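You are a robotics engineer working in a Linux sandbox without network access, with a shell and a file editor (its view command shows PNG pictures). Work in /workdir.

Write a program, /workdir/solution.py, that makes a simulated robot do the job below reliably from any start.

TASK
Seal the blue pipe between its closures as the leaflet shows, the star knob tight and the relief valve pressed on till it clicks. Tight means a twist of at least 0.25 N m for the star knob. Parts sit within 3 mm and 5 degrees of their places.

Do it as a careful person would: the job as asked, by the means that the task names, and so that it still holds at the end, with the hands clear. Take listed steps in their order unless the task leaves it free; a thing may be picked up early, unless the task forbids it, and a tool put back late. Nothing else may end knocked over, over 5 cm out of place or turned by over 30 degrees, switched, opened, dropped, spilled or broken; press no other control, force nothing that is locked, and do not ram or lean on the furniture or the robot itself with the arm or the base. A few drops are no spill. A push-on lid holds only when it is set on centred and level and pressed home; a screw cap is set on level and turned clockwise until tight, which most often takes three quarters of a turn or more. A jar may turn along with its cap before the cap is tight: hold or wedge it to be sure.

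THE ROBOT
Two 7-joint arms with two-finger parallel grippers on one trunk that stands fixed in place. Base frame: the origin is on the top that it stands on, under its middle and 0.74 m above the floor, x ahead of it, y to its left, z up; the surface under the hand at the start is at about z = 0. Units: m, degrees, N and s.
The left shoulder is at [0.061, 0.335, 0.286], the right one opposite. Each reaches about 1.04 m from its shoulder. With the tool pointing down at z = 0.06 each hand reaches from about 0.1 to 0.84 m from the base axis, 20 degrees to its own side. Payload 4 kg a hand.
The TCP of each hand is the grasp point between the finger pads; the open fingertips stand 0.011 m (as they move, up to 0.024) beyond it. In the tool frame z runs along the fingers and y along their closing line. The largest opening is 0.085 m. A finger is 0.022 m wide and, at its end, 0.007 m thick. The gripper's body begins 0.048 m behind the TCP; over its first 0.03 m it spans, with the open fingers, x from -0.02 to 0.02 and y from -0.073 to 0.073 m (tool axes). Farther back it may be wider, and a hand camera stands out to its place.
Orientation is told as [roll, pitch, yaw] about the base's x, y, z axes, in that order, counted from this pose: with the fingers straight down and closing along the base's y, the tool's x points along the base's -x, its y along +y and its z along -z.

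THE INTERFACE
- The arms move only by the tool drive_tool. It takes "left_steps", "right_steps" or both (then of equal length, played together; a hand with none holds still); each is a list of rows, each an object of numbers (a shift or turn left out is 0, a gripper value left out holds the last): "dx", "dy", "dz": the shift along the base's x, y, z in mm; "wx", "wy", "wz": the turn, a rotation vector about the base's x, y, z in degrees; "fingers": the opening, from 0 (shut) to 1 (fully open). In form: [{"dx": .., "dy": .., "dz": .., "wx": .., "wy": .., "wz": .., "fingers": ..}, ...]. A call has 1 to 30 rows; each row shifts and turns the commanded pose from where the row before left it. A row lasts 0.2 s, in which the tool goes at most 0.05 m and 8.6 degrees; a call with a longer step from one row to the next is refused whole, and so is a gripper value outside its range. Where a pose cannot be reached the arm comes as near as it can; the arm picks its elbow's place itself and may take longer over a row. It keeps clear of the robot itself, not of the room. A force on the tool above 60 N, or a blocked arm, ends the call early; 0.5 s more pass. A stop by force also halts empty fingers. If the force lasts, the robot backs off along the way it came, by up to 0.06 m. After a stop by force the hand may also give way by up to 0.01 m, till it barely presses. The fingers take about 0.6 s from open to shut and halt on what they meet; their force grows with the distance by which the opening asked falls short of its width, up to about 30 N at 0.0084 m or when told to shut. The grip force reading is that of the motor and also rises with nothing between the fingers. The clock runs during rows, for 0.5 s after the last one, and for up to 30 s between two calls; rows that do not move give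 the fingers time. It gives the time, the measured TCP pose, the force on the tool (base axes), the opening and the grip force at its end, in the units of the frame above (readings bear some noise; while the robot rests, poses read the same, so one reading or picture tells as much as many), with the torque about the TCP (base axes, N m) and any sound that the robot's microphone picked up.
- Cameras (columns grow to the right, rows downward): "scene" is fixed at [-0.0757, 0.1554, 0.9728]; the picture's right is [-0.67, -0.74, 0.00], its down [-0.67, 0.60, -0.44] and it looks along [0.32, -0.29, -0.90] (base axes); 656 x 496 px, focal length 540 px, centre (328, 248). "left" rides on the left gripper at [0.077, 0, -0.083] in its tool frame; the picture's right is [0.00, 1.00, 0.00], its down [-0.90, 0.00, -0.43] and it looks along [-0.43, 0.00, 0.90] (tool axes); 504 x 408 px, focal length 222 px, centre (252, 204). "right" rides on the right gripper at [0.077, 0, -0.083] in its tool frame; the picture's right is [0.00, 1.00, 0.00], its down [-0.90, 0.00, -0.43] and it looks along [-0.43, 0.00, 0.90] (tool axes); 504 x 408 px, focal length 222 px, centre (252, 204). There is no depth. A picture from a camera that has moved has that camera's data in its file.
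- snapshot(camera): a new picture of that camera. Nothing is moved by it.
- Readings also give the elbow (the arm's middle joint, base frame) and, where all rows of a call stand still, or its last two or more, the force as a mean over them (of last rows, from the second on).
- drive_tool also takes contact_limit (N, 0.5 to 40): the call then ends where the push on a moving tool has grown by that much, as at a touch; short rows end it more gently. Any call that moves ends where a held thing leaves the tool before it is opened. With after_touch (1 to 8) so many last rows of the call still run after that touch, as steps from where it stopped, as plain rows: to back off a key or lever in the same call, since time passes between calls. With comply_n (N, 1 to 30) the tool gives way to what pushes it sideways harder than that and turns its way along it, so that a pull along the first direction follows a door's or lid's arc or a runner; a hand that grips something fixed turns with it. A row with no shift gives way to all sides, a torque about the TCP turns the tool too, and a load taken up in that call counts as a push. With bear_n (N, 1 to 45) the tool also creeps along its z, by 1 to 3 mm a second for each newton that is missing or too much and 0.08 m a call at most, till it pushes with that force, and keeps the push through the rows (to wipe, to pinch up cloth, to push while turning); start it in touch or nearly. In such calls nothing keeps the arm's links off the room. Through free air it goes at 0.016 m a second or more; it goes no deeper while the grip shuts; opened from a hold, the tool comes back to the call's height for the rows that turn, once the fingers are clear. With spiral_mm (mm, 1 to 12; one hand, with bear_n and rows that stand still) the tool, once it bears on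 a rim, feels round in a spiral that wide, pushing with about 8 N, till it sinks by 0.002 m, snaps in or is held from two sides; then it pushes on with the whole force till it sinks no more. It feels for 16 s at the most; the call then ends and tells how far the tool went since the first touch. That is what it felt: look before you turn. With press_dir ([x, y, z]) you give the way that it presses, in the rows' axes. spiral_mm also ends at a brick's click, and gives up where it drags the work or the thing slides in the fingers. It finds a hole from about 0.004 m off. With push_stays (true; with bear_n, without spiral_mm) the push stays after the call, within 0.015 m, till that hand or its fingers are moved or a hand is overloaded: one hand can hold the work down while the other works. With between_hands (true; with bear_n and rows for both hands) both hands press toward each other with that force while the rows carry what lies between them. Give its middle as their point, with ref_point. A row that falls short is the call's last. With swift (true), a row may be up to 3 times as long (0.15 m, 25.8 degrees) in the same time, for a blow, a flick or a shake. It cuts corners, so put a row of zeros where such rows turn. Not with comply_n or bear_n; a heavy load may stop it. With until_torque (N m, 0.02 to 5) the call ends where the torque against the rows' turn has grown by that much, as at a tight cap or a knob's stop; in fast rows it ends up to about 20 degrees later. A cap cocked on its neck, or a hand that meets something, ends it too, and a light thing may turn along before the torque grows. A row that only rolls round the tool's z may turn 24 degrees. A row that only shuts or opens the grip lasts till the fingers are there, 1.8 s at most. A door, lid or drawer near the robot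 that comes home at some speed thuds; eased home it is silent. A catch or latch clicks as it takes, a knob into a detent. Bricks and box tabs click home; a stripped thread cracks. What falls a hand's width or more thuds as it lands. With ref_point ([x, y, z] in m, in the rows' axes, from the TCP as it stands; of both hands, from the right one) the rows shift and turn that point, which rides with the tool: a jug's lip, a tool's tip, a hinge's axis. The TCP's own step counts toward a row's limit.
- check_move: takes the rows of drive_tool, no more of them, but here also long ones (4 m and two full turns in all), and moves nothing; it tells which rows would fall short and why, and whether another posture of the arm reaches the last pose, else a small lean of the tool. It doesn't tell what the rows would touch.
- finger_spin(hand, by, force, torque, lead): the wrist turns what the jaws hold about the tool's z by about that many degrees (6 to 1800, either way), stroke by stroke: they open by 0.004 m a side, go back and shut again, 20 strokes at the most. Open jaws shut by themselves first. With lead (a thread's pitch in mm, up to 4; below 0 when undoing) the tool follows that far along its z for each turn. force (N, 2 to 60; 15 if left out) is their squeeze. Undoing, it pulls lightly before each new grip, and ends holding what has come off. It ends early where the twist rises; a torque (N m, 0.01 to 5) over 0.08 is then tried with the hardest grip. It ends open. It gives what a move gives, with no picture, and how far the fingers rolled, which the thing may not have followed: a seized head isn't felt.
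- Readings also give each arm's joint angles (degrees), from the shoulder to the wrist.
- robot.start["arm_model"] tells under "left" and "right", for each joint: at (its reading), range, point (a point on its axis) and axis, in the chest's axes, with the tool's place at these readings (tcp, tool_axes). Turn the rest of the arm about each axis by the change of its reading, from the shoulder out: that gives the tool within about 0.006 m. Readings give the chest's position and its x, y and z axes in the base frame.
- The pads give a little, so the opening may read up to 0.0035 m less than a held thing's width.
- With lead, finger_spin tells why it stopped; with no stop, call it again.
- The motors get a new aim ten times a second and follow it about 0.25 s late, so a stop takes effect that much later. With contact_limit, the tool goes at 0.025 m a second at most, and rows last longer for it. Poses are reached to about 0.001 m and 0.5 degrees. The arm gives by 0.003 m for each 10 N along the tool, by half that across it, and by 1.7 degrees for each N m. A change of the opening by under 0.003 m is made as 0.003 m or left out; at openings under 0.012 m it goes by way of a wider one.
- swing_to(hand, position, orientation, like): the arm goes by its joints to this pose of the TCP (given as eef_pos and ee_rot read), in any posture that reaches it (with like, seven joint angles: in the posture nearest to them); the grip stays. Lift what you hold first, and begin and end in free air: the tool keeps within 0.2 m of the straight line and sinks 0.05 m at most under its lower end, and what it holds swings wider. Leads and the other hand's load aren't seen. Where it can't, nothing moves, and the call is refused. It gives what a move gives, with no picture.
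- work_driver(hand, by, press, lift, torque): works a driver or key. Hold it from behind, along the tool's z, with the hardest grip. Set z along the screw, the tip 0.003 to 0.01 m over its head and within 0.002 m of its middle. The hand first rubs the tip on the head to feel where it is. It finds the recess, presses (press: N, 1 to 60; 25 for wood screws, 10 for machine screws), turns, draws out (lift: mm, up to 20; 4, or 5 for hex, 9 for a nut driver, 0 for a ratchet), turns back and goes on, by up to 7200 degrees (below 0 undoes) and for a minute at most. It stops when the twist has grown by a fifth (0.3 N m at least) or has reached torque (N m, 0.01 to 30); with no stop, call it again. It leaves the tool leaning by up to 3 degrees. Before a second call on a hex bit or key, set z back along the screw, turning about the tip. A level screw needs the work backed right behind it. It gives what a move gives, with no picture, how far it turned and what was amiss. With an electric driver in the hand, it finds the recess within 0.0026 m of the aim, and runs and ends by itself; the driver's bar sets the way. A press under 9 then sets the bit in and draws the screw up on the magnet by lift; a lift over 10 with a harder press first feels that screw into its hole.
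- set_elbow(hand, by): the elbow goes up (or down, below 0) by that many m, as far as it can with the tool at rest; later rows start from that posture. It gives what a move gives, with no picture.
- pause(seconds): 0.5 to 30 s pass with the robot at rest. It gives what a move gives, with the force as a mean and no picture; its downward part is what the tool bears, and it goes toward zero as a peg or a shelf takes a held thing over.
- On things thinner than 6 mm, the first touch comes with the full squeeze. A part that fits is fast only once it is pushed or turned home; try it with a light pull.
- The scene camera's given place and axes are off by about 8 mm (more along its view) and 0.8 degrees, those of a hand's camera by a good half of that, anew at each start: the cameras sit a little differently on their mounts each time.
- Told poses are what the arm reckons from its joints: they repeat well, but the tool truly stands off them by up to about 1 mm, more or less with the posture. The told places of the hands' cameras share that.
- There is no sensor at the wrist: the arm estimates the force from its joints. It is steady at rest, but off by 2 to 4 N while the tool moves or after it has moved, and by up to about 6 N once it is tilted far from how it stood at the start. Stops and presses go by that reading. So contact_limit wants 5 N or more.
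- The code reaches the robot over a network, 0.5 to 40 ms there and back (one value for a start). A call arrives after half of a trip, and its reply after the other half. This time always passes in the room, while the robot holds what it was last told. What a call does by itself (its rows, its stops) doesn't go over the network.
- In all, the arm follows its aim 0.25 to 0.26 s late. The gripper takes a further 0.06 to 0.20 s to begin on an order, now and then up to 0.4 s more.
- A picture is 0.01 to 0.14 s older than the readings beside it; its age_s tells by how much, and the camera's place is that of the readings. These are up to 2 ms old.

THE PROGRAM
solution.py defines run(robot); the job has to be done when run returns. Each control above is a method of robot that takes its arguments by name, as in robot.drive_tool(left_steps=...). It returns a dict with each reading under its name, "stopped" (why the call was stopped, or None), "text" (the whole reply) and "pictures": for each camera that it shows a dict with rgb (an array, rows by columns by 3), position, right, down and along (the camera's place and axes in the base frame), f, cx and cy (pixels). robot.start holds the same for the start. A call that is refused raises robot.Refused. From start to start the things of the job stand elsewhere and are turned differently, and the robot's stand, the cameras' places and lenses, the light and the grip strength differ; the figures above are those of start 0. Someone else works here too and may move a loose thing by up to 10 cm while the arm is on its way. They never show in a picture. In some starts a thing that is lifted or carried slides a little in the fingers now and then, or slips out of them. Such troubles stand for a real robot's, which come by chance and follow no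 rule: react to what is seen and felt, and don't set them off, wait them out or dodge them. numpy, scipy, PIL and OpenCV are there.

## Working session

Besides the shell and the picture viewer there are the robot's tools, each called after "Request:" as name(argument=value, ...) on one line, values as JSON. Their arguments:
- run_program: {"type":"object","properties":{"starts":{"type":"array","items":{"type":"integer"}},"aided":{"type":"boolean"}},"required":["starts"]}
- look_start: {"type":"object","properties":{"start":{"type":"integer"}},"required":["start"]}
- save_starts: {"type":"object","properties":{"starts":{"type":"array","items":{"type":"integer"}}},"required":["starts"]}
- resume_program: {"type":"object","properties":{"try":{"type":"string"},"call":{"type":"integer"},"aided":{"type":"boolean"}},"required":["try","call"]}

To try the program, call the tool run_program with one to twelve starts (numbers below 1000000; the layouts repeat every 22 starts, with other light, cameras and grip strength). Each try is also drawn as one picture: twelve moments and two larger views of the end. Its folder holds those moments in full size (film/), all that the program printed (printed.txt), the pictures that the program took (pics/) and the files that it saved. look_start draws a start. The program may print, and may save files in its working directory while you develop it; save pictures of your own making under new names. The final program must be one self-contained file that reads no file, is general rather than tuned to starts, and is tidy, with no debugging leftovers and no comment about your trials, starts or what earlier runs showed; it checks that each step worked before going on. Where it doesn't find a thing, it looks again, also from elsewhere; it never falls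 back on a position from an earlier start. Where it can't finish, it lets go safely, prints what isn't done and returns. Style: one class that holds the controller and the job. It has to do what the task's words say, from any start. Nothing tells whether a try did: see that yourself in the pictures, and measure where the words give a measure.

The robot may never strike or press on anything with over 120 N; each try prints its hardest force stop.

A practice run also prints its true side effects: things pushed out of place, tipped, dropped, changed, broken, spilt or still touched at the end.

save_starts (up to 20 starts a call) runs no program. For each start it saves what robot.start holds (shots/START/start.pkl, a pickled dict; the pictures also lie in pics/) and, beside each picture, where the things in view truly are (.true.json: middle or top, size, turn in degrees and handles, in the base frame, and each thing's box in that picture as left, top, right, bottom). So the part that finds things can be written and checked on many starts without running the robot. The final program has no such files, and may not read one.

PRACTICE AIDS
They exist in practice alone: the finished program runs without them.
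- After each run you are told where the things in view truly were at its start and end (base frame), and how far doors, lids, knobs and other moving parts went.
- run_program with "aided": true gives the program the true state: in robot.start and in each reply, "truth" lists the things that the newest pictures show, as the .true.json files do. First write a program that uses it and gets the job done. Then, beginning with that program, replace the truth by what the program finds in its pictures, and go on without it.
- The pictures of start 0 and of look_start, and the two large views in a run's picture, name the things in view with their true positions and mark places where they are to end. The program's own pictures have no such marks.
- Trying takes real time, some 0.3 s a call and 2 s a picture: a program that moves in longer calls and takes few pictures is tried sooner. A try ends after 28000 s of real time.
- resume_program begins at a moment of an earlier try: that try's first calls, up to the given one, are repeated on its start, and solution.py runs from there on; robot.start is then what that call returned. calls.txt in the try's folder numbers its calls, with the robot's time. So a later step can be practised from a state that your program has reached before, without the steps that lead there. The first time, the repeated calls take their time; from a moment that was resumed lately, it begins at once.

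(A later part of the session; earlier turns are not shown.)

```bash
cd /workdir; cat src/a_head.py src/b_robot.py
```

```text
"""Assembles the pipe pressure test rig in the order of its leaflet.

Parts are found by colour and measured by fitting their outlines to single pictures. The arms travel above
everything on the bench and come down only along straight lines that were checked for clearance.
Lengths are in metres, except in the tables of shapes, which are in millimetres.
"""
from contextlib import suppress
from itertools import product

import cv2
import numpy as np
from scipy.spatial.transform import Rotation


class Bag:
    """A record of named values."""

    def __init__(self, **values):
        vars(self).update(values)


class Setback(Exception):
    """A step did not work out and has to be begun again."""


class NoWay(Setback):
    """An arm cannot travel to a posture. Nothing has been touched."""


# Geometry

UP = np.array([0.0, 0.0, 1.0])
FLAT = np.array([1.0, 1.0, 0.0])


def unit(vectors):
    return vectors / np.maximum(np.linalg.norm(vectors, axis=-1, keepdims=True), 1e-12)


def turned(yaw, pitch=0.0, roll=0.0):
    return Rotation.from_euler("xyz", np.stack(np.broadcast_arrays(roll, pitch, yaw), -1), degrees=True).as_matrix()


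def heading(vector):
    return np.degrees(np.arctan2(vector[1], vector[0]))


def angle_between(one, other):
    return np.degrees(np.arccos(np.clip(one @ other, -1, 1)))


def levelled(axis, rotation):
    """The rotation nearest to this one that points the axis straight up."""
    normal = np.cross(rotation @ axis, UP)
    return Rotation.from_rotvec(unit(normal) * angle_between(rotation @ axis, UP), degrees=True).as_matrix() @ rotation


def from_segment(points, start, end):
    span = np.subtract(end, start) + 1e-9
    share = np.clip(((points - start) * span).sum(-1) / (span * span).sum(-1), 0, 1)
    return np.linalg.norm(points - start - share[..., None] * span, axis=-1)


def lathe(*profile, x=0.0, y=0.0, sides=36):
    """Corners of a convex turned shape, from (radius, height) pairs."""
    angles = np.pi / 2 + np.arange(sides) * 2 * np.pi / sides
    return np.vstack([np.c_[x + r * np.cos(angles), y + r * np.sin(angles), np.full(sides, z)]
                      for r, z in profile]) / 1000


def block(xs, ys, zs):
    return np.stack(np.meshgrid(xs, ys, zs), -1).reshape(-1, 3) / 1000


def body(colour, *pieces, kind="solid"):
    """Convex pieces whose joint outline shows in pictures; other kinds are a "bore" and single "edges"."""
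    return Bag(colour=colour, pieces=pieces, kind=kind)


def drum(centre, axis, radius, length):
    """The signed distance from a cylinder, as a function of points."""
    def distance(points):
        along = (points - centre) @ axis
        across = np.sqrt(np.maximum(((points - centre) ** 2).sum(-1) - along ** 2, 0)) - radius
        along = np.abs(along) - length / 2
        return np.hypot(np.maximum(along, 0), np.maximum(across, 0)) + np.minimum(np.maximum(along, across), 0)
    return distance


def wedge(pose, faces):
    """The signed distance from a convex solid with faces (nx, ny, nz, offset), as a function of points."""
    faces = np.array(faces, float)
    return lambda points: ((points - pose.centre) @ (pose.turn @ faces[:, :3].T) - faces[:, 3]).max(-1)


# The robot

HANDS = ("left", "right")
OTHER = {"left": "right", "right": "left"}
WITHOUT_PADS, WITH_PADS = slice(38), slice(52)
FINGERS_DOWN = np.diag([-1.0, 1.0, -1.0])
FULL_OPENING = 0.085
PAD_HALF_WIDTH = 0.011
LEVERS = np.array([0.5, 0.55, 0.4, 0.45, 0.25, 0.3, 0.08])
TRUNK = [((0, 0, 0), (0, 0, 0.02), 0.06), ((-0.09, 0, 0.09), (0.055, 0, 0.09), 0.036),
         ((0, 0, 0.1), (-0.165, 0, 0.71), 0.03), ((-0.13, -0.07, 0.82), (-0.13, 0.07, 0.82), 0.09)]
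OPEN_FINGER = np.reshape([
    (-10.73, 42.6, -23.99, -10.67, 42.6, 4.99), (-5.44, 42.6, 10.9, 5.75, 42.6, 10.88),
    (10.42, 42.56, 8.31, 9.91, 48.82, 9.19), (7.06, 55.92, -4.81, 7.03, 56, -21.31),
    (10.72, 25.1, -53.58, 10.35, 33.68, -43.54), (10.38, 8.45, -48.41, 10.27, 14.87, -48.35),
    (10.39, 1.34, -50.16, 10.37, 6.84, -48.67), (10.56, 15.25, -49.05, 10.47, 15.28, -50.49),
    (8.15, 16.93, -50.02, 7.84, 20.6, -51.7), (7.4, 60.95, -31.31, 7.39, 66.32, -33.28),
    (8.52, 20.55, -52.23, 8.25, 22.91, -54.25)], (-1, 2, 3)) / 1000
OPEN_JAWS = body("dark", *OPEN_FINGER, *OPEN_FINGER[:, ::-1] * (1, -1, 1), kind="edges")


def pointing(yaw, tilt, roll=0.0):
    return turned(yaw, tilt, roll) @ FINGERS_DOWN


def fingertip(width):
    """How far the fingers reach beyond the TCP at this opening."""
    return 0.011 + 0.92 * (np.sqrt(0.0572 ** 2 - (width / 2 - 0.0047) ** 2) - 0.0429)


def toe(rotation, half_width):
    """The lowest point of the shut fingers, in the tool frame."""
    return np.array([half_width * np.clip(-rotation[2, 0] / 0.1, -1, 1), 0, fingertip(0)])


def hand_balls(width):
    """Balls (x, y, z, radius) that fill the hand in the tool frame: those of the pads, and all others."""
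    tip, half = fingertip(width), width / 2
    pad = [(x, half + 0.0035, tip - back, 0.0045) for x in (-0.007, 0.007) for back in (0.004, 0.016, 0.03)]
    pad += [(0, half + 0.007, tip - 0.024, 0.008)]
    side = [(0, half + 0.012, tip - 0.046, 0.016), (0, half + 0.016, tip - 0.064, 0.018), (0, 0.046, -0.075, 0.02),
            (0, 0.014, -0.068, 0.02), (0.05, 0.024, -0.172, 0.026), (-0.043, 0.008, -0.091, 0.016),
            (-0.043, 0.008, -0.107, 0.016)]
    middle = [(0.082, 0, -0.096, 0.02), (0.055, 0, -0.112, 0.012), (0.022, 0, -0.105, 0.017),
              (-0.022, 0, -0.105, 0.017), (0, 0, -0.122, 0.042), (0, 0, -0.16, 0.043), (0, 0, -0.2, 0.043),
              (0, 0, -0.24, 0.043), (0, 0, -0.275, 0.048), (0, 0, -0.31, 0.054)]
    mirror = (1, -1, 1, 1)
    return np.vstack([pad, np.multiply(pad, mirror)]), np.vstack([side, np.multiply(side, mirror), middle])


def hand_pieces(width):
    """Convex pieces of the hand, in the tool frame, that stand in its own camera's picture."""
    tip, half = 1000 * fingertip(width), 500 * width
    pad = block((-11, 11), (half, half + 13), (tip - 38, tip))
    link = np.vstack([block((-14, 14), (half, half + 26), tip - 40), block((-19, 19), (12, 66), -66)])
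    return [pad, link, pad * (1, -1, 1), link * (1, -1, 1), block((-20, 20), (-45, 45), (-70, -50))]


# The things of the job

def part(name, colour, radius, length, *pieces, bore=(), pitches=(0, 90), usual=1, spins=(0,), count=1, alike=False,
         underside=None):
    """A round part about its z axis. It rests at one of the pitches, mostly the first; alike ends may be swapped.

    Its underside may be marked by a coloured ring, which shows once that side faces the camera well enough.
    """
    bodies = [body(colour, *pieces)] + [body(colour, *bore, kind="bore")] * bool(bore)
    return Bag(name=name, colour=colour, radius=radius / 1000, length=length / 1000, bodies=bodies,
               corners=np.vstack(pieces), pitches=pitches, usual=usual, spins=spins, count=count, alike=alike,
               slender=length > 2 * radius, underside=underside)


SEAL = part("seal", "black", 20, 16, lathe((20, -8), (20, 0)), lathe((15.7, 0), (15.7, 6), (14, 8)),
            bore=(lathe((11.7, -8)), lathe((12, 8))), pitches=(0, 180, 90), usual=2, count=2)
CORE = part("filler core", "cream", 10.5, 114, lathe((10.5, -57), (10.5, 56), (9.5, 57)), alike=True)
PIPE = part("pipe", "blue", 20, 120, lathe((20, -60), (20, 60)), alike=True)
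CLOSURE = part("top closure", "red", 26, 20, lathe((26, -10), (26, 9), (25, 10)), pitches=(0, 90, 180),
               underside=Bag(colour="dark", circles=[lathe((radius, -9)) for radius in (19.5, 20.5, 21.5)],
                             beside=lathe((16, -6)), facing=0.3))
KNOB = part("star knob", "black", 19, 23, lathe((16.3, -1), (16.3, 9.4), (14.4, 11.5)), lathe((9, -11.5), (9, 0)),
            *(lathe((7.5, -1), (7.5, 9.4), (5.6, 11.5), x=-11.9, sides=16) @ turned(72 * lobe) for lobe in range(5)),
            pitches=(0, 53, 90, 180), spins=(0, 24, 48),
            underside=Bag(colour="brass", circles=[lathe((7, -11.5)), lathe((6, -8))], beside=lathe((14, 0)),
                          facing=-0.2))
VALVE = part("relief valve", "brass", 11, 40, lathe((9.9, -20), (11.2, -18.7), (11.2, -7.3), (9.9, -6)),
             lathe((8.7, -10), (8.7, 14)), lathe((9.5, 10), (10.8, 11.3), (10.8, 18.7), (9.5, 20)),
             pitches=(0, 90, 180), usual=2)
PEG = part("peg", "blue", 30, 8, lathe((30, -4), (30, 4)), pitches=(0,))
PIN = (0.005, 0.058)
PARTS = (SEAL, PEG, CORE, PIPE, CLOSURE, KNOB, VALVE)

ROD = Bag(x=-0.022, radius=0.004, top=0.187)
NIPPLE = Bag(x=0.058, radius=0.01, top=0.04)
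PLATE_TOP = 0.02
PLATE_FACES = [(1, 0, 0, 0.08), (-1, 0, 0, 0.08), (0, 1, 0, 0.045), (0, -1, 0, 0.045), (0, 0, 1, PLATE_TOP)]
PLATE_HOLES = [(x, y) for x in (-70, 70) for y in (-35, 35)]
PLATE_BODIES = [body("black", *(lathe((4, 20), x=x, y=y, sides=16) for x, y in PLATE_HOLES)),
                body(None, block((-79.5, 79.5), (-44.5, 44.5), 19))]
NIPPLE_BODY = body("brass", lathe((10, 20), (10, 26), x=58, sides=6), lathe((5, 26), (5, 38), (3.5, 40), x=58))
PLATE_MARKS = [("brass", lathe((0, 28), x=58, sides=1)[0], lathe((22, 28), x=58, sides=8))] + [
    ("black", lathe((0, 20), x=x, y=y, sides=1)[0], lathe((7.5, 20), x=x, y=y, sides=8)) for x, y in PLATE_HOLES]

LEAFLET_LEAN = turned(0, 0, 60)
LEAFLET_FACES = [(1, 0, 0, 0.21), (-1, 0, 0, 0.21), (0, 1, 0, 0.193), (*LEAFLET_LEAN[:, 2], 0), (0, 0, 1, 0.265)]
LEAFLET_SHEET = block(np.linspace(-210, 210, 8), np.linspace(0, 305, 6), 0) @ LEAFLET_LEAN.T
LEAFLET_MARKS = [(colour, LEAFLET_LEAN @ (x, y, 0) / 1000, lathe((ring, 0), x=x, y=y, sides=8) @ LEAFLET_LEAN.T)
                 for colour, x, y, ring in [
                     ("red", -51, 138, 26), ("red", 50, 105, 26), ("red", -11, 172, 16), ("red", -109, 70, 18),
                     ("blue", -109, 42, 22), ("blue", 148, 232, 22), ("blue", 120, 140, 28), ("blue", -154, 104, 24),
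                     ("brass", 147, 42, 18), ("brass", 155, 140, 18), ("black", -154, 140, 22),
                     ("black", 50, 141, 20), ("black", -51, 226, 24), ("black", -113, 172, 16),
                     ("black", 92, 172, 16), ("black", -11, 262, 16), ("black", -155, 199, 24),
                     ("black", 85, 42, 28)]]
SHELVED_FACES = [(0, -1, 0, 0.15), (0, 0, 1, 0.18)]
CLUTTER, CRUISE, STANDOFF = 0.205, 0.235, 0.08
TIGHTENING_TORQUE = 0.45
AROUND = np.vstack([np.zeros(3), turned([0, 180, 60, 240, 120, 300])[:, :, 0]])
SLANTS = (0, -15, 15, -30, 30, -38, 38, -45, 45, -55, 55, -65, 65)
LYING_SLANTS = (90, -90, 75, -75, 105, -105)
NUDGING_TILTS = (0, -20, 20, -40, 40)
SLIPS = [Bag(drop=0, swivel=0, spread=(0.0002, 0.0007, 0.0002, 0.01, 0.004), reaches=(4, 3), doubt=0)] + [
    Bag(drop=drop, swivel=0, spread=(0.0005, 0.0007, 0.002, 0.01, 0.02), reaches=(8, 4, 3), doubt=0.07)
    for drop in (0.002, 0.007, 0.013)] + [
    Bag(drop=0, swivel=swivel, spread=(0.004, 0.0007, 0.002, 0.01, 0.2), reaches=(16, 8, 4, 3), doubt=0.15)
    for swivel in (0, -30, 30)]


def task(name, kind, post, foot, width, low, deep=0, proud=0, play=0, flipped=False, force=10, slants=SLANTS):
    """A step of the leaflet.

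    The part's foot ends at this height, and stands proud of it until it is turned or pressed home. It has this play
    on its post. It is held where it has this width, the fingers this low above its foot and this deep past its axis.
    """
    return Bag(name=name, kind=kind, post=post, foot=foot / 1000, rest=(foot + proud) / 1000, width=width / 1000,
               low=low / 1000, deep=deep / 1000, play=play / 1000, turn=turned(0, 180 * flipped), force=force,
               slants=slants, squeeze=(width - 7) / 1000 if kind is SEAL else 0)


STEPS = [task("lower seal", SEAL, ROD, foot=20, width=31.4, low=8.5, play=7),
         task("filler core", CORE, ROD, foot=20, width=21, low=98, deep=8),
         task("pipe", PIPE, ROD, foot=28, width=40, low=100, deep=8, play=5),
         task("upper seal", SEAL, ROD, foot=140, width=40, low=9.5, play=7, flipped=True),
         task("top closure", CLOSURE, ROD, foot=152, width=52, low=5),
         task("star knob", KNOB, ROD, foot=172, width=36, low=10, proud=7, force=6, slants=(0,)),
         task("relief valve", VALVE, NIPPLE, foot=28, width=21.4, low=26, proud=5.5)]


def inverted(step):
    """The step as it would be for its part upside down."""
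    if step.kind is SEAL:
        return next(other for other in STEPS if other.kind is SEAL and other is not step)
    return Bag(**{**vars(step), "turn": turned(0, 180), "low": 0.003 if step.kind is KNOB else step.low})


def lies(turn):
    return abs(turn[2, 2]) < 0.9


def hold_for(step, hand, slant, lying=False):
    """The part's pose in the tool frame at which the tool has this slant once the part is upright.

    A slender part that is lying is taken so that the fingers clear the bench.
    """
    kind, tip, upright = step.kind, fingertip(step.width), pointing(0, slant)
    if lying and kind.slender:
        sine, cosine = np.abs(upright[2, [2, 0]])
        anchor = np.array([0, 0, tip - min((kind.radius - 0.002 - PAD_HALF_WIDTH * sine) / cosine, 0.008)])
        height = kind.length - 0.014
    else:
        anchor = np.array([0 if step.deep else -0.008 * np.clip(slant / 20, -1, 1), 0, tip - step.deep])
        lowest = min(upright[2] @ (x, 0, tip) for x in (-PAD_HALF_WIDTH, PAD_HALF_WIDTH))
        height = step.low + upright[2] @ anchor - lowest
    return Bag(hand=hand, centre=anchor + (kind.length / 2 - height) * upright[2], turn=upright.T @ step.turn)


def stances(thing, top, slant):
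    """The tool's rotations for taking a thing whose top points this way with such a slant.

    An upright star knob is taken with one lobe on one pad and two on the other.
    """
    if not lies(thing.turn):
        return pointing(heading(thing.turn[:, 0]) + np.arange(90, 450, 36 if thing.kind is KNOB else 15), slant)
    tilts = slant + np.array([1, -1]) * angle_between(top, UP)
    return pointing(heading(top) + np.array([0, 180]), tilts)[np.abs(tilts) < 58]


def righted(hold, goal, rotation):
    """The tool's rotation nearest to this one at which the held part stands or lies as at the goal."""
    axis = hold.turn[:, 2]
    return levelled(unit(axis * axis[2] - UP) if lies(goal.turn) else axis * goal.turn[2, 2], rotation)


def on_spot(kind, spot, turn):
    """The pose of a part that rests so on the bench."""
    return Bag(kind=kind, centre=spot - (kind.corners @ turn[2]).min() * UP, turn=turn)


# Pictures

TINTS = {"red": (1.0, 0.26), "blue": (-0.3, -0.32), "cream": (0.09, 0.23), "brass": (0.23, 0.7)}
BLOB_LEVELS = {"blue": (0.25, 0.55), "cream": (0.5,), "red": (0.4,), "brass": (0.55,), "black": (0.85, 1.3, 1.8)}
BALL = unit(block((-1, 0, 1), (-1, 0, 1), (-1, 0, 1))) * 1.05


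def balanced(rgb):
    """The picture scaled so that the bench top is about (1, 1, 1)."""
    rgb = rgb.astype(np.float32) + 4
    some = rgb[::4, ::4].reshape(-1, 3)
    some = some[some.mean(1) >= np.median(some.mean(1))]
    tints, cast = np.log(some / some.mean(1, keepdims=True)), np.zeros(3)
< truncated lines 306-440 >
..., depth = project(view, points), (points - view.origin) @ view.axes[2:].T
                rate = np.c_[normals * view.focal, -((pixels - view.middle) * normals).sum(1)] @ view.axes / depth
                gaps, trust = edges(view, shape.colour, pixels, normals, reach)
                rows.append(np.c_[rate, np.cross(points - centre, rate), np.ones(len(rate)), gaps - moved[6], trust])
        if not rows:
            return Bag(centre=centre, turn=turn, quality=0.0, shown=0.0)
        rows, step = np.vstack(rows), np.zeros(7)
        rates, gaps, trust = rows[:, :7], rows[:, 7], rows[:, 8]
        for scale in reach * np.array([1, 0.5, 0.3, 0.3]):
            weighted = rates.T * trust / (1 + ((gaps - rates @ step) / scale) ** 2)
            step = np.linalg.solve(weighted @ rates + prior, weighted @ gaps - prior @ moved)
        moved += step
        centre, turn = centre + step[:3], Rotation.from_rotvec(step[3:6]).as_matrix() @ turn
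    agreement = trust * np.exp(-((gaps - rates @ step) / 0.9) ** 2)
    return Bag(centre=centre, turn=turn, quality=agreement.sum() / (len(gaps) + 2), shown=len(gaps) / total)


def spotted(view, marks, centres, yaws):
    """For each pose on the bench, how many of the marks stand out from the ring around them."""
    turns, score = turned(yaws), np.zeros(len(yaws))
    for colour, middle, ring in marks:
        points = centres[:, None] + np.vstack([middle, ring]) @ turns.transpose(0, 2, 1)
        like = sample(view.like[colour], project(view, points))
        contrast = like[:, 0] - np.sort(like[:, 1:], 1)[:, -3]
        score += np.where(visible(view, points[:, 0]), np.clip(2 * contrast, 0, 1.2) - 0.2, 0)
    return score


def match(view, marks, random):
    """The best pose on the bench for a pattern of marks, taking each coloured patch for one of them."""
    best, yaws = Bag(score=0.0), np.arange(0.0, 360.0, 2.0)
    for colour in {mark[0] for mark in marks} & {"red", "brass"}:
        for blob in blobs(view, colour, view.cover > 0):
            for middle in (mark[1] for mark in marks if mark[0] == colour):
                spot = at_height(view, centroid(blob), middle[2])
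                if np.linalg.norm(spot) < 1.2:
                    centres = spot - turned(yaws) @ middle
                    scores = spotted(view, marks, centres, yaws)
                    if scores.max() > best.score:
                        best = Bag(score=scores.max(), centre=centres[scores.argmax()], yaw=yaws[scores.argmax()])
    if best.score > 0:
        size = np.mean([np.linalg.norm(ring - middle, axis=1).mean() for _, middle, ring in marks])
        centres = best.centre + 0.25 * size * random.normal(size=(600, 3)) * FLAT
        yaws = best.yaw + 100 * size * random.normal(size=600)
        scores = spotted(view, marks, centres, yaws)
        top = np.argsort(-scores)[:12]
        best = Bag(score=scores.max(), centre=centres[top].mean(0), turn=turned(yaws[top].mean()))
    return best


def on_plate(plate, point):
    """Whether the point lies over the base plate."""
    return bool(plate) and wedge(plate, PLATE_FACES[:4])(point) < 0


def resting(view, kind, blob, turn, floor=None):
    """The part put down so that it covers the patch, and how well it does. One that fell may be on the base plate."""
    if floor is None:
        raised = kind in view.fallen and resting(view, kind, blob, turn, PLATE_TOP)
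        return raised if raised and on_plate(view.known_plate, raised.centre) else resting(view, kind, blob, turn, 0)
    corners = kind.corners @ turn.T
    pixel = aim = centroid(blob)
    for _ in range(2):
        centre = at_height(view, pixel, floor - corners[:, 2].min())
        polygon = cv2.convexHull(project(view, centre + corners).astype(np.float32))
        pixel = pixel + aim - centroid(polygon)
    shared = cv2.intersectConvexConvex(blob, polygon)[0]
    overlap = shared / (cv2.contourArea(blob) + cv2.contourArea(polygon) - shared)
    return Bag(kind=kind, centre=centre, turn=turn, overlap=overlap)


def rests(view, kind, blob):
    """The ways in which a part may rest to make this patch."""
    if kind is CORE:
        guess = resting(view, kind, blob, np.eye(3), PEG.length)
        around = project(view, guess.centre * FLAT + lathe((21, 8), sides=12))
        if np.median(sample(view.like[PEG.colour], around)) > 0.2:
            return [guess]
    guesses = []
    for pitch in kind.pitches if resting(view, kind, blob, np.eye(3)).overlap > 0.15 else ():
        yaws = range(0, 360, 30) if pitch % 90 else [0]
        if pitch == 90:
            yaw = max(range(0, 180, 15), key=lambda a: resting(view, kind, blob, turned(a, 90)).overlap)
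            yaws = [yaw] if kind.alike else [yaw, yaw + 180]
        guesses += [resting(view, kind, blob, turned(yaw, pitch) @ turned(spin))
                    for yaw, spin in product(yaws, kind.spins)]
    return guesses


def uncertainty(view, point):
    """How far off a point on the bench may be that is placed by this picture."""
    sight = point - view.origin
    return view.doubt * (sight @ sight) / max(-sight[2] - 0.03, 0.005)


def ring_shows(view, thing):
    """How clearly (from -1 to 1) the ring on the part's underside shows, or 0 if it is not expected to."""
    ring = thing.kind.underside
    if not ring or unit(thing.centre - view.origin) @ thing.turn[:, 2] < ring.facing:
        return 0
    points = thing.centre + np.array([ring.beside, *ring.circles]) @ thing.turn.T
    like = likeness(sample(view.rgb, project(view, points)), ring.colour)
    return np.clip(np.median(like[1:].max(0) - like[0]) / 0.15 - 1.3, -1, 1)


def measure(view, thing):
    """Fits a resting part to the picture. An unusual rest is believed less readily, unless the part has fallen."""
    kind, pitch = thing.kind, round(angle_between(thing.turn[:, 2], UP))
    roll, spin = 0.5 * (kind is KNOB and pitch == 90), 0.3 * (kind is KNOB or lies(thing.turn))
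    found = fit(view, kind.bodies, thing.centre, thing.turn, [0.01, 0.01, 0, roll, 0, spin],
                turned(heading(thing.turn[:, 2])))
    found.kind, found.error = kind, uncertainty(view, found.centre) / max(found.shown, 0.1) ** 2
    unusual = pitch not in kind.pitches[:kind.usual] and kind not in view.fallen
    found.credit = found.quality * (found.shown ** 0.5 + 0.4 * ring_shows(view, found)) - 0.12 * unusual
    return found


def same_rest(one, other):
    agreement = one.turn[:, 2] @ other.turn[:, 2]
    return one.kind is other.kind and (abs(agreement) if one.kind.alike else agreement) > 0.8


def same_spot(one, other):
    reach = min(one.error + other.error + one.kind.radius, 0.06) if one.kind.colour == other.kind.colour else 0.015
    return np.linalg.norm(one.centre - other.centre) < reach


def recognise(view, blob, kinds, known):
    """The part that explains a patch best. The lead that it has over its rivals is handed on between pictures."""
    guesses = [guess for kind in kinds for guess in rests(view, kind, blob)]
    least = max([0.62] + [guess.overlap - 0.15 for guess in guesses])
    found = [measure(view, guess) for guess in guesses if guess.overlap >= least]
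    found += [measure(view, old) for old in known if old.kind in kinds and any(same_spot(old, new) for new in found)]
    for thing in found:
        thing.lead = thing.credit + max((old.lead for old in known if same_spot(old, thing) and same_rest(old, thing)),
                                        default=0)
    best = max(found, key=lambda thing: thing.lead, default=None)
    if best:
        best.lead = min([0.15] + [best.lead - rival.lead for rival in found if not same_rest(rival, best)])
    return best


class PipeTestJob:
    """Controls both arms and does the job."""

    def __init__(self, robot):
        self.robot, self.state = robot, robot.start
        self.random = np.random.default_rng(0)
        self.arms = {hand: self.read_arm(hand) for hand in HANDS}
        self.mounts = {hand: Bag(pictures=[]) for hand in HANDS}
        self.plate = self.leaflet = self.wall = self.held = self.hold = None
        self.loose, self.seated, self.fallen, self.viewpoints = [], [], [], []
        self.failures, self.clicked = 0, False
        centres, radii = (np.concatenate(both) for both in zip(*map(self.body_of, HANDS)))
        ways = turned(np.arange(0, 360, 30))[:, :, 0]
        extents = (centres @ ways.T + radii[:, None]).max(0).clip(0.3) + 0.04
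        self.first_room = wedge(Bag(centre=0, turn=np.eye(3)), np.c_[ways, extents])
        self.search_around = (self.position("left") + self.position("right")) / 4

    # Readings and kinematics

    def position(self, hand):
        return np.array(self.state[hand + "_eef_pos"])

    def rotation(self, hand):
        roll, pitch, yaw = self.state[hand + "_ee_rot"]
        return pointing(yaw, pitch, roll)

    def joints(self, hand):
        return np.radians(self.state[hand + "_joint angles"])

    def width(self, hand):
        return self.state[hand + "_grip_width"]

    def grip_force(self, hand):
        return self.state[hand + "_grip_force"]

    def upward_force(self, hand):
        return self.state[hand + "_contact_force"][2]

    def read_arm(self, hand):
        model, chest = self.state["arm_model"][hand], np.array(self.state["chest position"])
        arm = Bag(at=np.radians(model["at"]), points=model["point"] + chest, axes=unit(np.array(model["axis"])),
                  tcp=model["tcp"] + chest, tool=Rotation.from_matrix(np.transpose(model["tool_axes"])).as_matrix())
        arm.low, arm.high = np.radians(model["range"]).T
        arm.cross = np.cross(np.eye(3), arm.axes[:, None])
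        tcp, tool, points, axes = (x[0] for x in self.forward(arm, np.zeros((1, 7))))
        arm.shoulder = np.append(points[0, :2], points[1, 2])
        arm.lengths = np.diff([*points[1::2, 2], tcp[2]])
        arm.signs, arm.upright = np.sign(axes.sum(1)), tool
        return arm

    @staticmethod
    def forward(arm, joints):
        """TCP, tool axes, joint points and joint axes for each row of joint angles."""
        turn, shift = np.tile(np.eye(3), (len(joints), 1, 1)), np.zeros((len(joints), 3))
        points, axes = [], []
        for i, angle in enumerate((joints - arm.at).T[:, :, None, None]):
            points.append(turn @ arm.points[i] + shift)
            axes.append(turn @ arm.axes[i])
            cross = arm.cross[i]
            turn = turn @ (np.eye(3) + np.sin(angle) * cross + (1 - np.cos(angle)) * (cross @ cross))
            shift = points[-1] - turn @ arm.points[i]
        return turn @ arm.tcp + shift, turn @ arm.tool, np.stack(points, 1), np.stack(axes, 1)

    def converge(self, arm, joints, position, rotation, rounds):
        """The nearest joint angles that reach the poses, and the room left to the limits (below 0: not reached)."""
        for step in range(rounds + 1):
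            tcp, tool, points, axes = self.forward(arm, joints)
            error = np.hstack([position - tcp, np.cross(tool, rotation, axis=-2).sum(-1) / 2])
            if step < rounds:
                rates = np.concatenate([np.cross(axes, tcp[:, None] - points), axes], 2)
                normal = rates.transpose(0, 2, 1) @ rates + 2e-5 * np.eye(6)
                joints = joints + np.clip((rates @ np.linalg.solve(normal, error[..., None]))[..., 0], -0.3, 0.3)
        room = np.minimum(joints - arm.low, arm.high - joints).min(1)
        return joints, np.where(np.linalg.norm(error, axis=1) < 1e-3, room, -1.0)

    def postures(self, arm, position, rotation, swivels=(0, -25, 25)):
        """Elbow-up solutions for the poses, and the index of the pose that each belongs to."""
        def euler(matrix, flip):
            sign = np.where(flip, -1.0, 1.0)
            return [np.arctan2(sign * matrix[:, 1, 2], sign * matrix[:, 0, 2]),
                    sign * np.arccos(np.clip(matrix[:, 2, 2], -1, 1)),
                    np.arctan2(sign * matrix[:, 2, 1], -sign * matrix[:, 2, 0])]

        upper, fore, hand = arm.lengths
        index, swivel, flip = (x.ravel() for x in np.meshgrid(np.arange(len(position)), np.radians(swivels), [0, 1]))
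        reach = position[index] - hand * rotation[index, :, 2] - arm.shoulder
        span, along = np.linalg.norm(reach, axis=1, keepdims=True), unit(reach)
        cosine = np.clip((upper ** 2 + span ** 2 - fore ** 2) / (2 * upper * span), -1, 1)
        above = unit(UP - along * along[:, 2:])
        outward = np.cos(swivel)[:, None] * above + np.sin(swivel)[:, None] * np.cross(along, above)
        first = cosine * along + np.sqrt(1 - cosine ** 2) * outward
        second, hinge = unit(reach - upper * first), np.cross(outward, along)
        shoulder, elbow = (np.stack([np.cross(hinge, link), hinge, link], 2) for link in (first, second))
        wrist = elbow.transpose(0, 2, 1) @ rotation[index] @ arm.upright.T
        bend = np.arccos(np.clip((first * second).sum(1), -1, 1))
        joints = arm.signs * np.stack([*euler(shoulder, shoulder[:, 2, 0] > 0), bend, *euler(wrist, flip)], 1)
        near = (bend > 0.3) & (np.abs(joints[:, 4]) < 2.4) & np.all((joints > arm.low) & (joints < arm.high), 1)
        index = index[near]
        joints, room = self.converge(arm, joints[near], position[index], rotation[index], 3)
        return joints[room > 0.06], index[room > 0.06]

    def track(self, arm, joints, shift):
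        """The joint angles along a straight shift of the tool, and the least room to the limits on the way."""
        position, rotation = self.forward(arm, joints)[:2]
        count = int(np.linalg.norm(shift, axis=-1).max(initial=0) / 0.025) + 1
        path, room = [joints], np.ones(len(joints))
        for step in range(1, count + 1):
            joints, left = self.converge(arm, joints, position + shift * step / count, rotation, 2)
            smooth = (np.abs(joints - path[-1]).max(1) < 0.35) & (joints[:, 3] > 0.3)
            room = np.minimum(room, np.where(smooth, left, -1))
            path.append(joints)
        return np.stack(path, 1), room

    def balls(self, hand, joints, width):
        """Balls that fill the upper arm (7), the forearm (7), the hand (24), its pads (14) and what it holds."""
        tcp, tool, points, _ = self.forward(self.arms[hand], joints)
        local = np.vstack(hand_balls(width)[::-1])
        if self.held and self.held.hand == hand:
            kind = self.held.kind
            along = np.linspace(-1, 1, 5)[:, None] * max(kind.length / 2 - kind.radius / 2, 0)
            local = np.vstack([local, np.c_[self.held.centre + along * self.held.turn[:, 2], [kind.radius] * 5]])
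        share = np.linspace(0, 1, 8)[:-1, None]
        shoulder, elbow, wrist = (points[:, i, None] for i in (1, 3, 5))
        centres = np.concatenate([elbow + share * (shoulder - elbow), wrist + (1 - share) * (elbow - wrist),
                                  tcp[:, None] + local[:, :3] @ tool.transpose(0, 2, 1)], 1)
        return centres, np.concatenate([np.full(7, 0.055), [0.06], np.full(6, 0.046), local[:, 3]])
```

```bash
cd /workdir; sed -n 300,445p src/a_head.py; cat src/c_see.py
```

```text
def balanced(rgb):
    """The picture scaled so that the bench top is about (1, 1, 1)."""
    rgb = rgb.astype(np.float32) + 4
    some = rgb[::4, ::4].reshape(-1, 3)
    some = some[some.mean(1) >= np.median(some.mean(1))]
    tints, cast = np.log(some / some.mean(1, keepdims=True)), np.zeros(3)
    for spread in (0.2, 0.1, 0.05, 0.05):
        weights = np.exp(-((tints - cast) ** 2).sum(1) / spread ** 2) + 1e-12
        cast = weights @ tints / weights.sum()
    white = np.exp(cast) * np.average(some.mean(1), weights=weights)
    return cv2.GaussianBlur(rgb / white.astype(np.float32), (0, 0), 0.6)


def likeness(rgb, colour):
    logs = np.log(rgb)
    tint = logs[..., :2] - logs[..., 1:]
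    if colour in ("dark", "black"):
        return -logs.mean(-1) / 0.6 - 2 * np.linalg.norm(tint, axis=-1) * (colour == "black")
    typical = np.array(TINTS[colour], np.float32)
    typical /= typical @ typical
    share, aside = tint @ typical, np.abs(tint[..., 0] * typical[1] - tint[..., 1] * typical[0])
    return np.clip(np.minimum(share - aside, 3 - share), 0, 1)


def project(view, points):
    local = (points - view.origin) @ view.axes.T
    return (local[..., :2] / np.maximum(local[..., 2:], 1e-3) * view.focal + view.middle).clip(-9000, 9000)


def at_height(view, pixel, height):
    ray = np.append((pixel - view.middle) / view.focal, 1) @ view.axes
    return view.origin + ray * (height - view.origin[2]) / min(ray[2], -0.02)


def sample(image, pixels, mode=cv2.INTER_LINEAR):
    flat = pixels.reshape(len(pixels), -1, 2).astype(np.float32)
    values = cv2.remap(image, flat, None, mode, borderMode=cv2.BORDER_REPLICATE)
    return values.reshape(pixels.shape[:-1] + image.shape[2:])


def cover(view, pieces, farthest=np.inf):
    """Notes that these convex pieces hide whatever lies beyond them."""
    for corners in pieces:
        distance = min(np.linalg.norm(corners - view.origin, axis=1).max(), farthest)
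        corners = corners[(corners - view.origin) @ view.axes[2] > 0.008]
        if len(corners) > 2:
            polygon = cv2.convexHull(np.rint(project(view, corners)).astype(np.int32))
            (left, top), (right, bottom) = polygon.min((0, 1)).clip(0), (polygon.max((0, 1)) + 1).clip(0)
            window = view.cover[top:bottom, left:right]
            if window.size:
                shade = cv2.fillConvexPoly(window.copy(), polygon - np.int32([left, top]), float(distance))
                np.minimum(window, shade, out=window)


def visible(view, points):
    pixels = project(view, points)
    inside = np.all((pixels > 2) & (pixels < np.array(view.cover.shape[::-1]) - 3), -1)
    return inside & (np.linalg.norm(points - view.origin, axis=-1) <= sample(view.cover, pixels, cv2.INTER_NEAREST))


def blobs(view, colour, free):
    """Convex outlines of the patches of one colour."""
    for level in BLOB_LEVELS[colour]:
        mask = ((view.like[colour] > level) & free).astype(np.uint8)
        for line in cv2.findContours(mask, cv2.RETR_LIST, cv2.CHAIN_APPROX_SIMPLE)[0]:
            if cv2.contourArea(line, True) < -8:
                yield cv2.convexHull(np.vstack([line + shift for shift in 0.45 * BALL[:, :2]]).astype(np.float32))


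def centroid(polygon):
    moments = cv2.moments(polygon)
    return np.array([moments["m10"], moments["m01"]]) / max(moments["m00"], 1e-9)


def outline(view, shape, centre, turn):
    """Points on the outline of a body in space, and the outward direction at each in the picture."""
    rings = []
    for piece in shape.pieces:
        corners = centre + piece @ turn.T
        if shape.kind != "edges":
            order = cv2.convexHull(project(view, corners).astype(np.float32), returnPoints=False)[:, 0]
            corners = corners[np.append(order, order[0])]
        pixels = project(view, corners)
        sides = np.diff(pixels, axis=0)
        normals = unit(sides[:, ::-1] * (1, -1))
        ends = np.append(0, np.cumsum(np.linalg.norm(sides, axis=1)))
        count = 12 if shape.kind == "edges" else int(np.clip(ends[-1] / 2.5, 8, 120))
        stops = (np.arange(count) + 0.5) / count * ends[-1]
        rings.append(Bag(points=np.stack([np.interp(stops, ends, values) for values in corners.T], 1),
                         outward=normals[np.searchsorted(ends, stops).clip(1, len(normals)) - 1],
                         normals=normals, offsets=(pixels[:-1] * normals).sum(1)))
    points, outward = np.vstack([ring.points for ring in rings]), np.vstack([ring.outward for ring in rings])
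    owner = np.repeat(np.arange(len(rings)), [len(ring.points) for ring in rings])
    keep, pixels = np.ones(len(points), bool), project(view, points)
    for number, ring in enumerate(rings if shape.kind != "edges" else ()):
        inside = (pixels @ ring.normals.T - ring.offsets).max(1) < 0
        keep &= (owner == number) | (inside == (shape.kind == "bore"))
    return points[keep], outward[keep] * (-1 if shape.kind == "bore" else 1)


def edges(view, colour, pixels, normals, reach):
    """How far along each normal the colour ends, and how clearly it does."""
    steps = np.arange(-reach - 2, reach + 2.1, 0.5)
    rays = pixels[:, None] + normals[:, None] * steps[:, None]
    sideways = 0.7 * normals[:, None, ::-1] * (1, -1)
    rgb = (sample(view.rgb, rays + sideways) + sample(view.rgb, rays - sideways)) / 2
    slope = np.linalg.norm(rgb[:, 2:] - rgb[:, :-2], axis=2)
    if colour is None:
        drop = np.clip(slope[:, 3:-3] / rgb[:, 4:-4].mean(2) / 0.12, 0, 1)
    else:
        like = likeness(rgb, colour)
        if colour == "blue":  # Its sheen leaves little colour at the pipe's dark rim.
            like = np.clip(likeness(rgb, "dark"), like, np.minimum(5 * like, 1))
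        if colour == "black":  # The star knob has a hub of brass.
            like = np.maximum(like, likeness(rgb, "brass"))
        drop = np.clip(like[:, :-8] - like[:, 8:], 0, 1)
    rows = np.arange(len(pixels))[:, None]
    best = (slope[:, 3:-3] * drop * np.exp(-(steps[4:-4] / reach) ** 2 / 2)).argmax(1)[:, None]
    near = best + np.arange(7)
    peak = np.maximum(slope[rows, near] - 0.6 * slope[rows, near].max(1, keepdims=True), 0) + 1e-9
    return (peak * steps[near + 1]).sum(1) / peak.sum(1), np.clip(2 * drop[rows, best][:, 0] - 0.4, 0, 1)


def fit(view, bodies, centre, turn, spread, frame=np.eye(3), reaches=(5, 3, 2)):
    """Moves the bodies until their outline lies on the picture's edges.

    The spread tells how far they may be expected to shift along (m) and turn about (rad) the frame's axes.
    A seventh unknown takes up the blur that makes dark things look thinner.
    """
    prior = np.eye(7) / 0.4
    prior[:6, :6] = np.kron(np.eye(2), frame.T) / np.maximum(spread, 1e-6)[:, None]
    prior, moved = prior.T @ prior, np.zeros(7)
    for reach in reaches:
        rows, total = [], 0
        for shape in bodies:
            points, normals = outline(view, shape, centre, turn)
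            total += len(points)
            shown = visible(view, points) if len(points) else np.zeros(0, bool)
            if shown.any():
                points, normals = points[shown], normals[shown]
                pixels, depth = project(view, points), (points - view.origin) @ view.axes[2:].T
                rate = np.c_[normals * view.focal, -((pixels - view.middle) * normals).sum(1)] @ view.axes / depth
                gaps, trust = edges(view, shape.colour, pixels, normals, reach)
                rows.append(np.c_[rate, np.cross(points - centre, rate), np.ones(len(rate)), gaps - moved[6], trust])
        if not rows:
            return Bag(centre=centre, turn=turn, quality=0.0, shown=0.0)

    # Seeing

    def calibrate(self, hand, view):
        """Finds the hand camera's pose in the tool frame from where the open jaws show in its pictures."""
        tool, mount = self.rotation(hand), self.mounts[hand]
        told = Bag(**{**vars(view), "origin": (view.origin - self.position(hand)) @ tool, "axes": view.axes @ tool})
        if not mount.pictures:
            mount.origin, mount.axes = told.origin, told.axes
        if self.width(hand) < FULL_OPENING - 0.001 or len(mount.pictures) > 7:
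            return
        mount.pictures.append(view.rgb)
        told.rgb = np.mean(mount.pictures, 0)
        points, normals = (x[::2] for x in outline(told, OPEN_JAWS, np.zeros(3), np.eye(3)))
        shifts = block(*[np.arange(-14, 14.1, 1.4)] * 3)
        pixels = project(told, shifts[:, None] + points)
        dark = cv2.GaussianBlur(likeness(told.rgb, "dark"), (0, 0), 1.2)
        drops = (sample(dark, pixels - 1.5 * normals) - sample(dark, pixels + 1.5 * normals)).clip(0, 1).sum(1)
        starts = [shifts[number] for number in np.argsort(-drops)[:5]]
        jaws = max((fit(told, [OPEN_JAWS], start, np.eye(3), [0.01] * 6, reaches=(5, 3, 2, 2))
                    for start in starts), key=lambda found: found.quality * found.shown)
        mount.origin, mount.axes = (told.origin - jaws.centre) @ jaws.turn, told.axes @ jaws.turn
        mount.q = jaws.quality

    def develop(self, camera, picture):
        """A picture with its corrected camera, its colours and the places where the robot stands in the way."""
        view = Bag(origin=np.array(picture["position"]), focal=picture["f"], rgb=balanced(picture["rgb"]), doubt=0.02,
                   axes=np.array([picture["right"], picture["down"], picture["along"]]),
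                   middle=np.array([picture["cx"], picture["cy"]]) - 0.5)
        view.like = {colour: likeness(view.rgb, colour) for colour in BLOB_LEVELS}
        view.cover = np.full(view.rgb.shape[:2], np.inf, np.float32)
        if camera in HANDS:
            self.calibrate(camera, view)
            tcp, tool, mount = self.position(camera), self.rotation(camera), self.mounts[camera]
            view.origin, view.axes, view.doubt = tcp + tool @ mount.origin, mount.axes @ tool.T, 0.004
            cover(view, [tcp + piece @ tool.T for piece in hand_pieces(self.width(camera))], 0)
        balls = [(np.add(start, share * np.subtract(end, start)), radius)
                 for start, end, radius in TRUNK for share in np.linspace(0, 1, 16)]
        for hand, arm in self.arms.items():
            centres, radii = self.balls(hand, self.joints(hand)[None], self.width(hand))
            balls += list(zip(centres[0], radii))[:14 if hand == camera else None]
            balls += [(arm.shoulder * (1, 1, share), 0.05) for share in np.linspace(0, 1, 8)]
        cover(view, [np.maximum(centre + radius * BALL, (-9, -9, 0)) for centre, radius in balls])
        return view

    def look(self, camera, picture=None):
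        """Takes a picture and brings what is known of the bench up to date."""
        view = self.develop(camera, picture or self.robot.snapshot(camera=camera)["pictures"][camera])
        self.notice_leaflet(view)
        if self.leaflet:
            cover(view, [self.leaflet.centre + LEAFLET_SHEET @ self.leaflet.turn.T])
            self.notice_wall(view)
        if self.held and self.held.hand == camera:
            self.notice_held(view)
        self.notice_plate(view)
        view.known_plate, view.fallen = self.plate, self.fallen
        self.notice_parts(view)
        return view

    def notice_leaflet(self, view):
        if self.leaflet and self.leaflet.error < 0.006:
            return
        found = match(view, LEAFLET_MARKS, self.random)
        if found.score > 4:
            found.error = uncertainty(view, found.centre) + 0.03 / found.score
            if not self.leaflet or found.error < self.leaflet.error:
                self.leaflet = found

    def notice_wall(self, view):
        """Gathers evidence for the line behind the leaflet where the bench top meets the wall's dark rail."""
        if not self.wall:
            yaws, depths = (x.ravel() for x in np.meshgrid(np.arange(-25, 25.1, 1), np.arange(0.18, 0.42, 0.006)))
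            turns = self.leaflet.turn @ turned(yaws)
            self.wall = Bag(turns=turns, feet=self.leaflet.centre + depths[:, None] * turns[:, :, 1], views=0,
                            scores=-10 * depths - np.abs(yaws) / 10)
        wall = self.wall
        if wall.views < 10:
            line = wall.feet[:, None] + np.linspace(-0.9, 0.9, 91)[:, None] * wall.turns[:, None, :, 0]
            for gap in (0.008, 0.022):
                bench, rail = (line + side * gap * wall.turns[:, None, :, 1] for side in (-1, 1))
                rises = np.diff([sample(view.like["black"], project(view, x)) for x in (bench, rail)], axis=0)[0]
                wall.scores += ((rises - 0.5).clip(0, 1) * visible(view, bench) * visible(view, rail)).sum(1)
            wall.centre, wall.turn = wall.feet[wall.scores.argmax()], wall.turns[wall.scores.argmax()]
            wall.views += 1

    def rig_pieces(self):
        """Convex pieces of the rod and of the parts that are already in their places."""
        pieces = [self.plate.centre + lathe((5, 20), (5, 187), x=1000 * ROD.x, sides=8) @ self.plate.turn.T]
        for step in self.seated:
            place = self.place(step)
            pieces.append(place.centre + 1.04 * step.kind.corners @ place.turn.T)
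        return pieces

    def notice_plate(self, view):
        stacked = max([PLATE_TOP] + [step.foot + step.kind.length for step in self.seated if step.post is ROD])
        rod = body(None, lathe((4, min(1000 * stacked + 6, 183)), (4, 184), (3, 187), x=1000 * ROD.x))
        bodies, guesses = PLATE_BODIES + [NIPPLE_BODY, rod], []
        if self.plate:
            cover(view, self.rig_pieces())
            guesses.append(fit(view, bodies, self.plate.centre, self.plate.turn, [0.005, 0.005, 0, 0, 0, 0.05]))
        marked = None if guesses and guesses[0].quality > 0.45 else match(view, PLATE_MARKS, self.random)
        if marked and marked.score > 1.4:
            found = fit(view, bodies, marked.centre, marked.turn, [0.01, 0.01, 0, 0, 0, 0.1])
            well_known = self.plate and self.plate.error < 0.005
            if not well_known or found.quality > 0.5 and np.linalg.norm(found.centre - self.plate.centre) < 0.15:
                guesses.append(found)
        view.plate = max(guesses, key=lambda guess: guess.quality * guess.shown ** 0.5, default=None)
        view.guesses = guesses
        if view.plate and view.plate.quality * view.plate.shown ** 0.5 > 0.36:
            view.plate.error = uncertainty(view, view.plate.centre) / view.plate.shown
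            if view.plate.quality < 0.55 and not (self.plate and view.plate is guesses[0]):
                view.plate.error += 0.005
            if self.supersedes(view.plate, self.plate):
                self.plate = view.plate
        else:
            view.plate = None

    @staticmethod
    def supersedes(new, old):
        """Whether a new sighting is about as exact as the old one, or shows that the thing was moved."""
        if not old or new.error < max(1.3 * old.error, 0.002):
            return True
        return np.linalg.norm(new.centre - old.centre) > 2 * new.error

    def on_bench(self, point, fallen=False):
        """Whether a loose part can be there. Only one that fell can be on the base plate."""
        if min(np.linalg.norm((point - arm.shoulder) * FLAT) for arm in self.arms.values()) > 0.85:
            return False
        if self.wall and not -0.95 < (point - self.wall.centre) @ self.wall.turn[:, 1] < -0.02:
            return False
        if on_plate(self.plate, point):
            return fallen and np.linalg.norm(point - self.on_post(NIPPLE, point[2])) > 0.015
        return True

    def missing(self, kind):
        """How many parts of this kind must still be somewhere on the bench."""
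        return kind.count - sum(step.kind is kind for step in self.seated) - bool(self.held and self.held.kind is kind)

    def notice_parts(self, view):
        """Recognises the coloured patches, and follows or forgets the parts that no patch accounts for."""
        found, free = [], ~np.isfinite(view.cover)
        for colour in BLOB_LEVELS:
            kinds = [kind for kind in PARTS if kind.colour == colour and self.missing(kind)]
            for blob in blobs(view, colour, free) if kinds else ():
                middle = centroid(blob).tolist()
                if not any(cv2.pointPolygonTest(thing.blob, middle, False) > 0 for thing in found
                           if thing.kind.colour == colour or thing.kind is PIPE):
                    thing = recognise(view, blob, kinds, self.loose)
                    if thing and thing.credit > 0.5 and self.on_bench(thing.centre, thing.kind in self.fallen):
                        thing.blob = blob
                        found.append(thing)
        view.found = list(found)
        cover(view, [thing.centre + thing.kind.corners @ thing.turn.T for thing in found if thing.kind.alike])
        kept = []
        for old in self.loose:
            new = next((thing for thing in found if same_spot(old, thing)), None)
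            if not new:
                new = measure(view, old)
                new.lead = old.lead
                if new.credit < (0.28 if old.kind in self.fallen and new.shown > 0.9 else 0.4):
                    if new.quality > 0.3 or new.shown < 0.7 or new.error > max(2 * old.error, 0.008):
                        kept.append(old)
                    continue
                found.append(new)
            if not self.supersedes(new, old):
                found = [old if thing is new else thing for thing in found]
        for thing in found:
            thing.view = view
        self.loose = []
        for thing in sorted(found + kept, key=lambda thing: 10 * thing.error - thing.credit):
            if self.missing(thing.kind) and not any(same_spot(thing, other) for other in self.loose):
                self.loose.append(thing)

    def believed(self, kind):
        """The most credible sightings of a kind of part, no more than there can be."""
        return [thing for thing in self.loose if thing.kind is kind][:self.missing(kind)]
```

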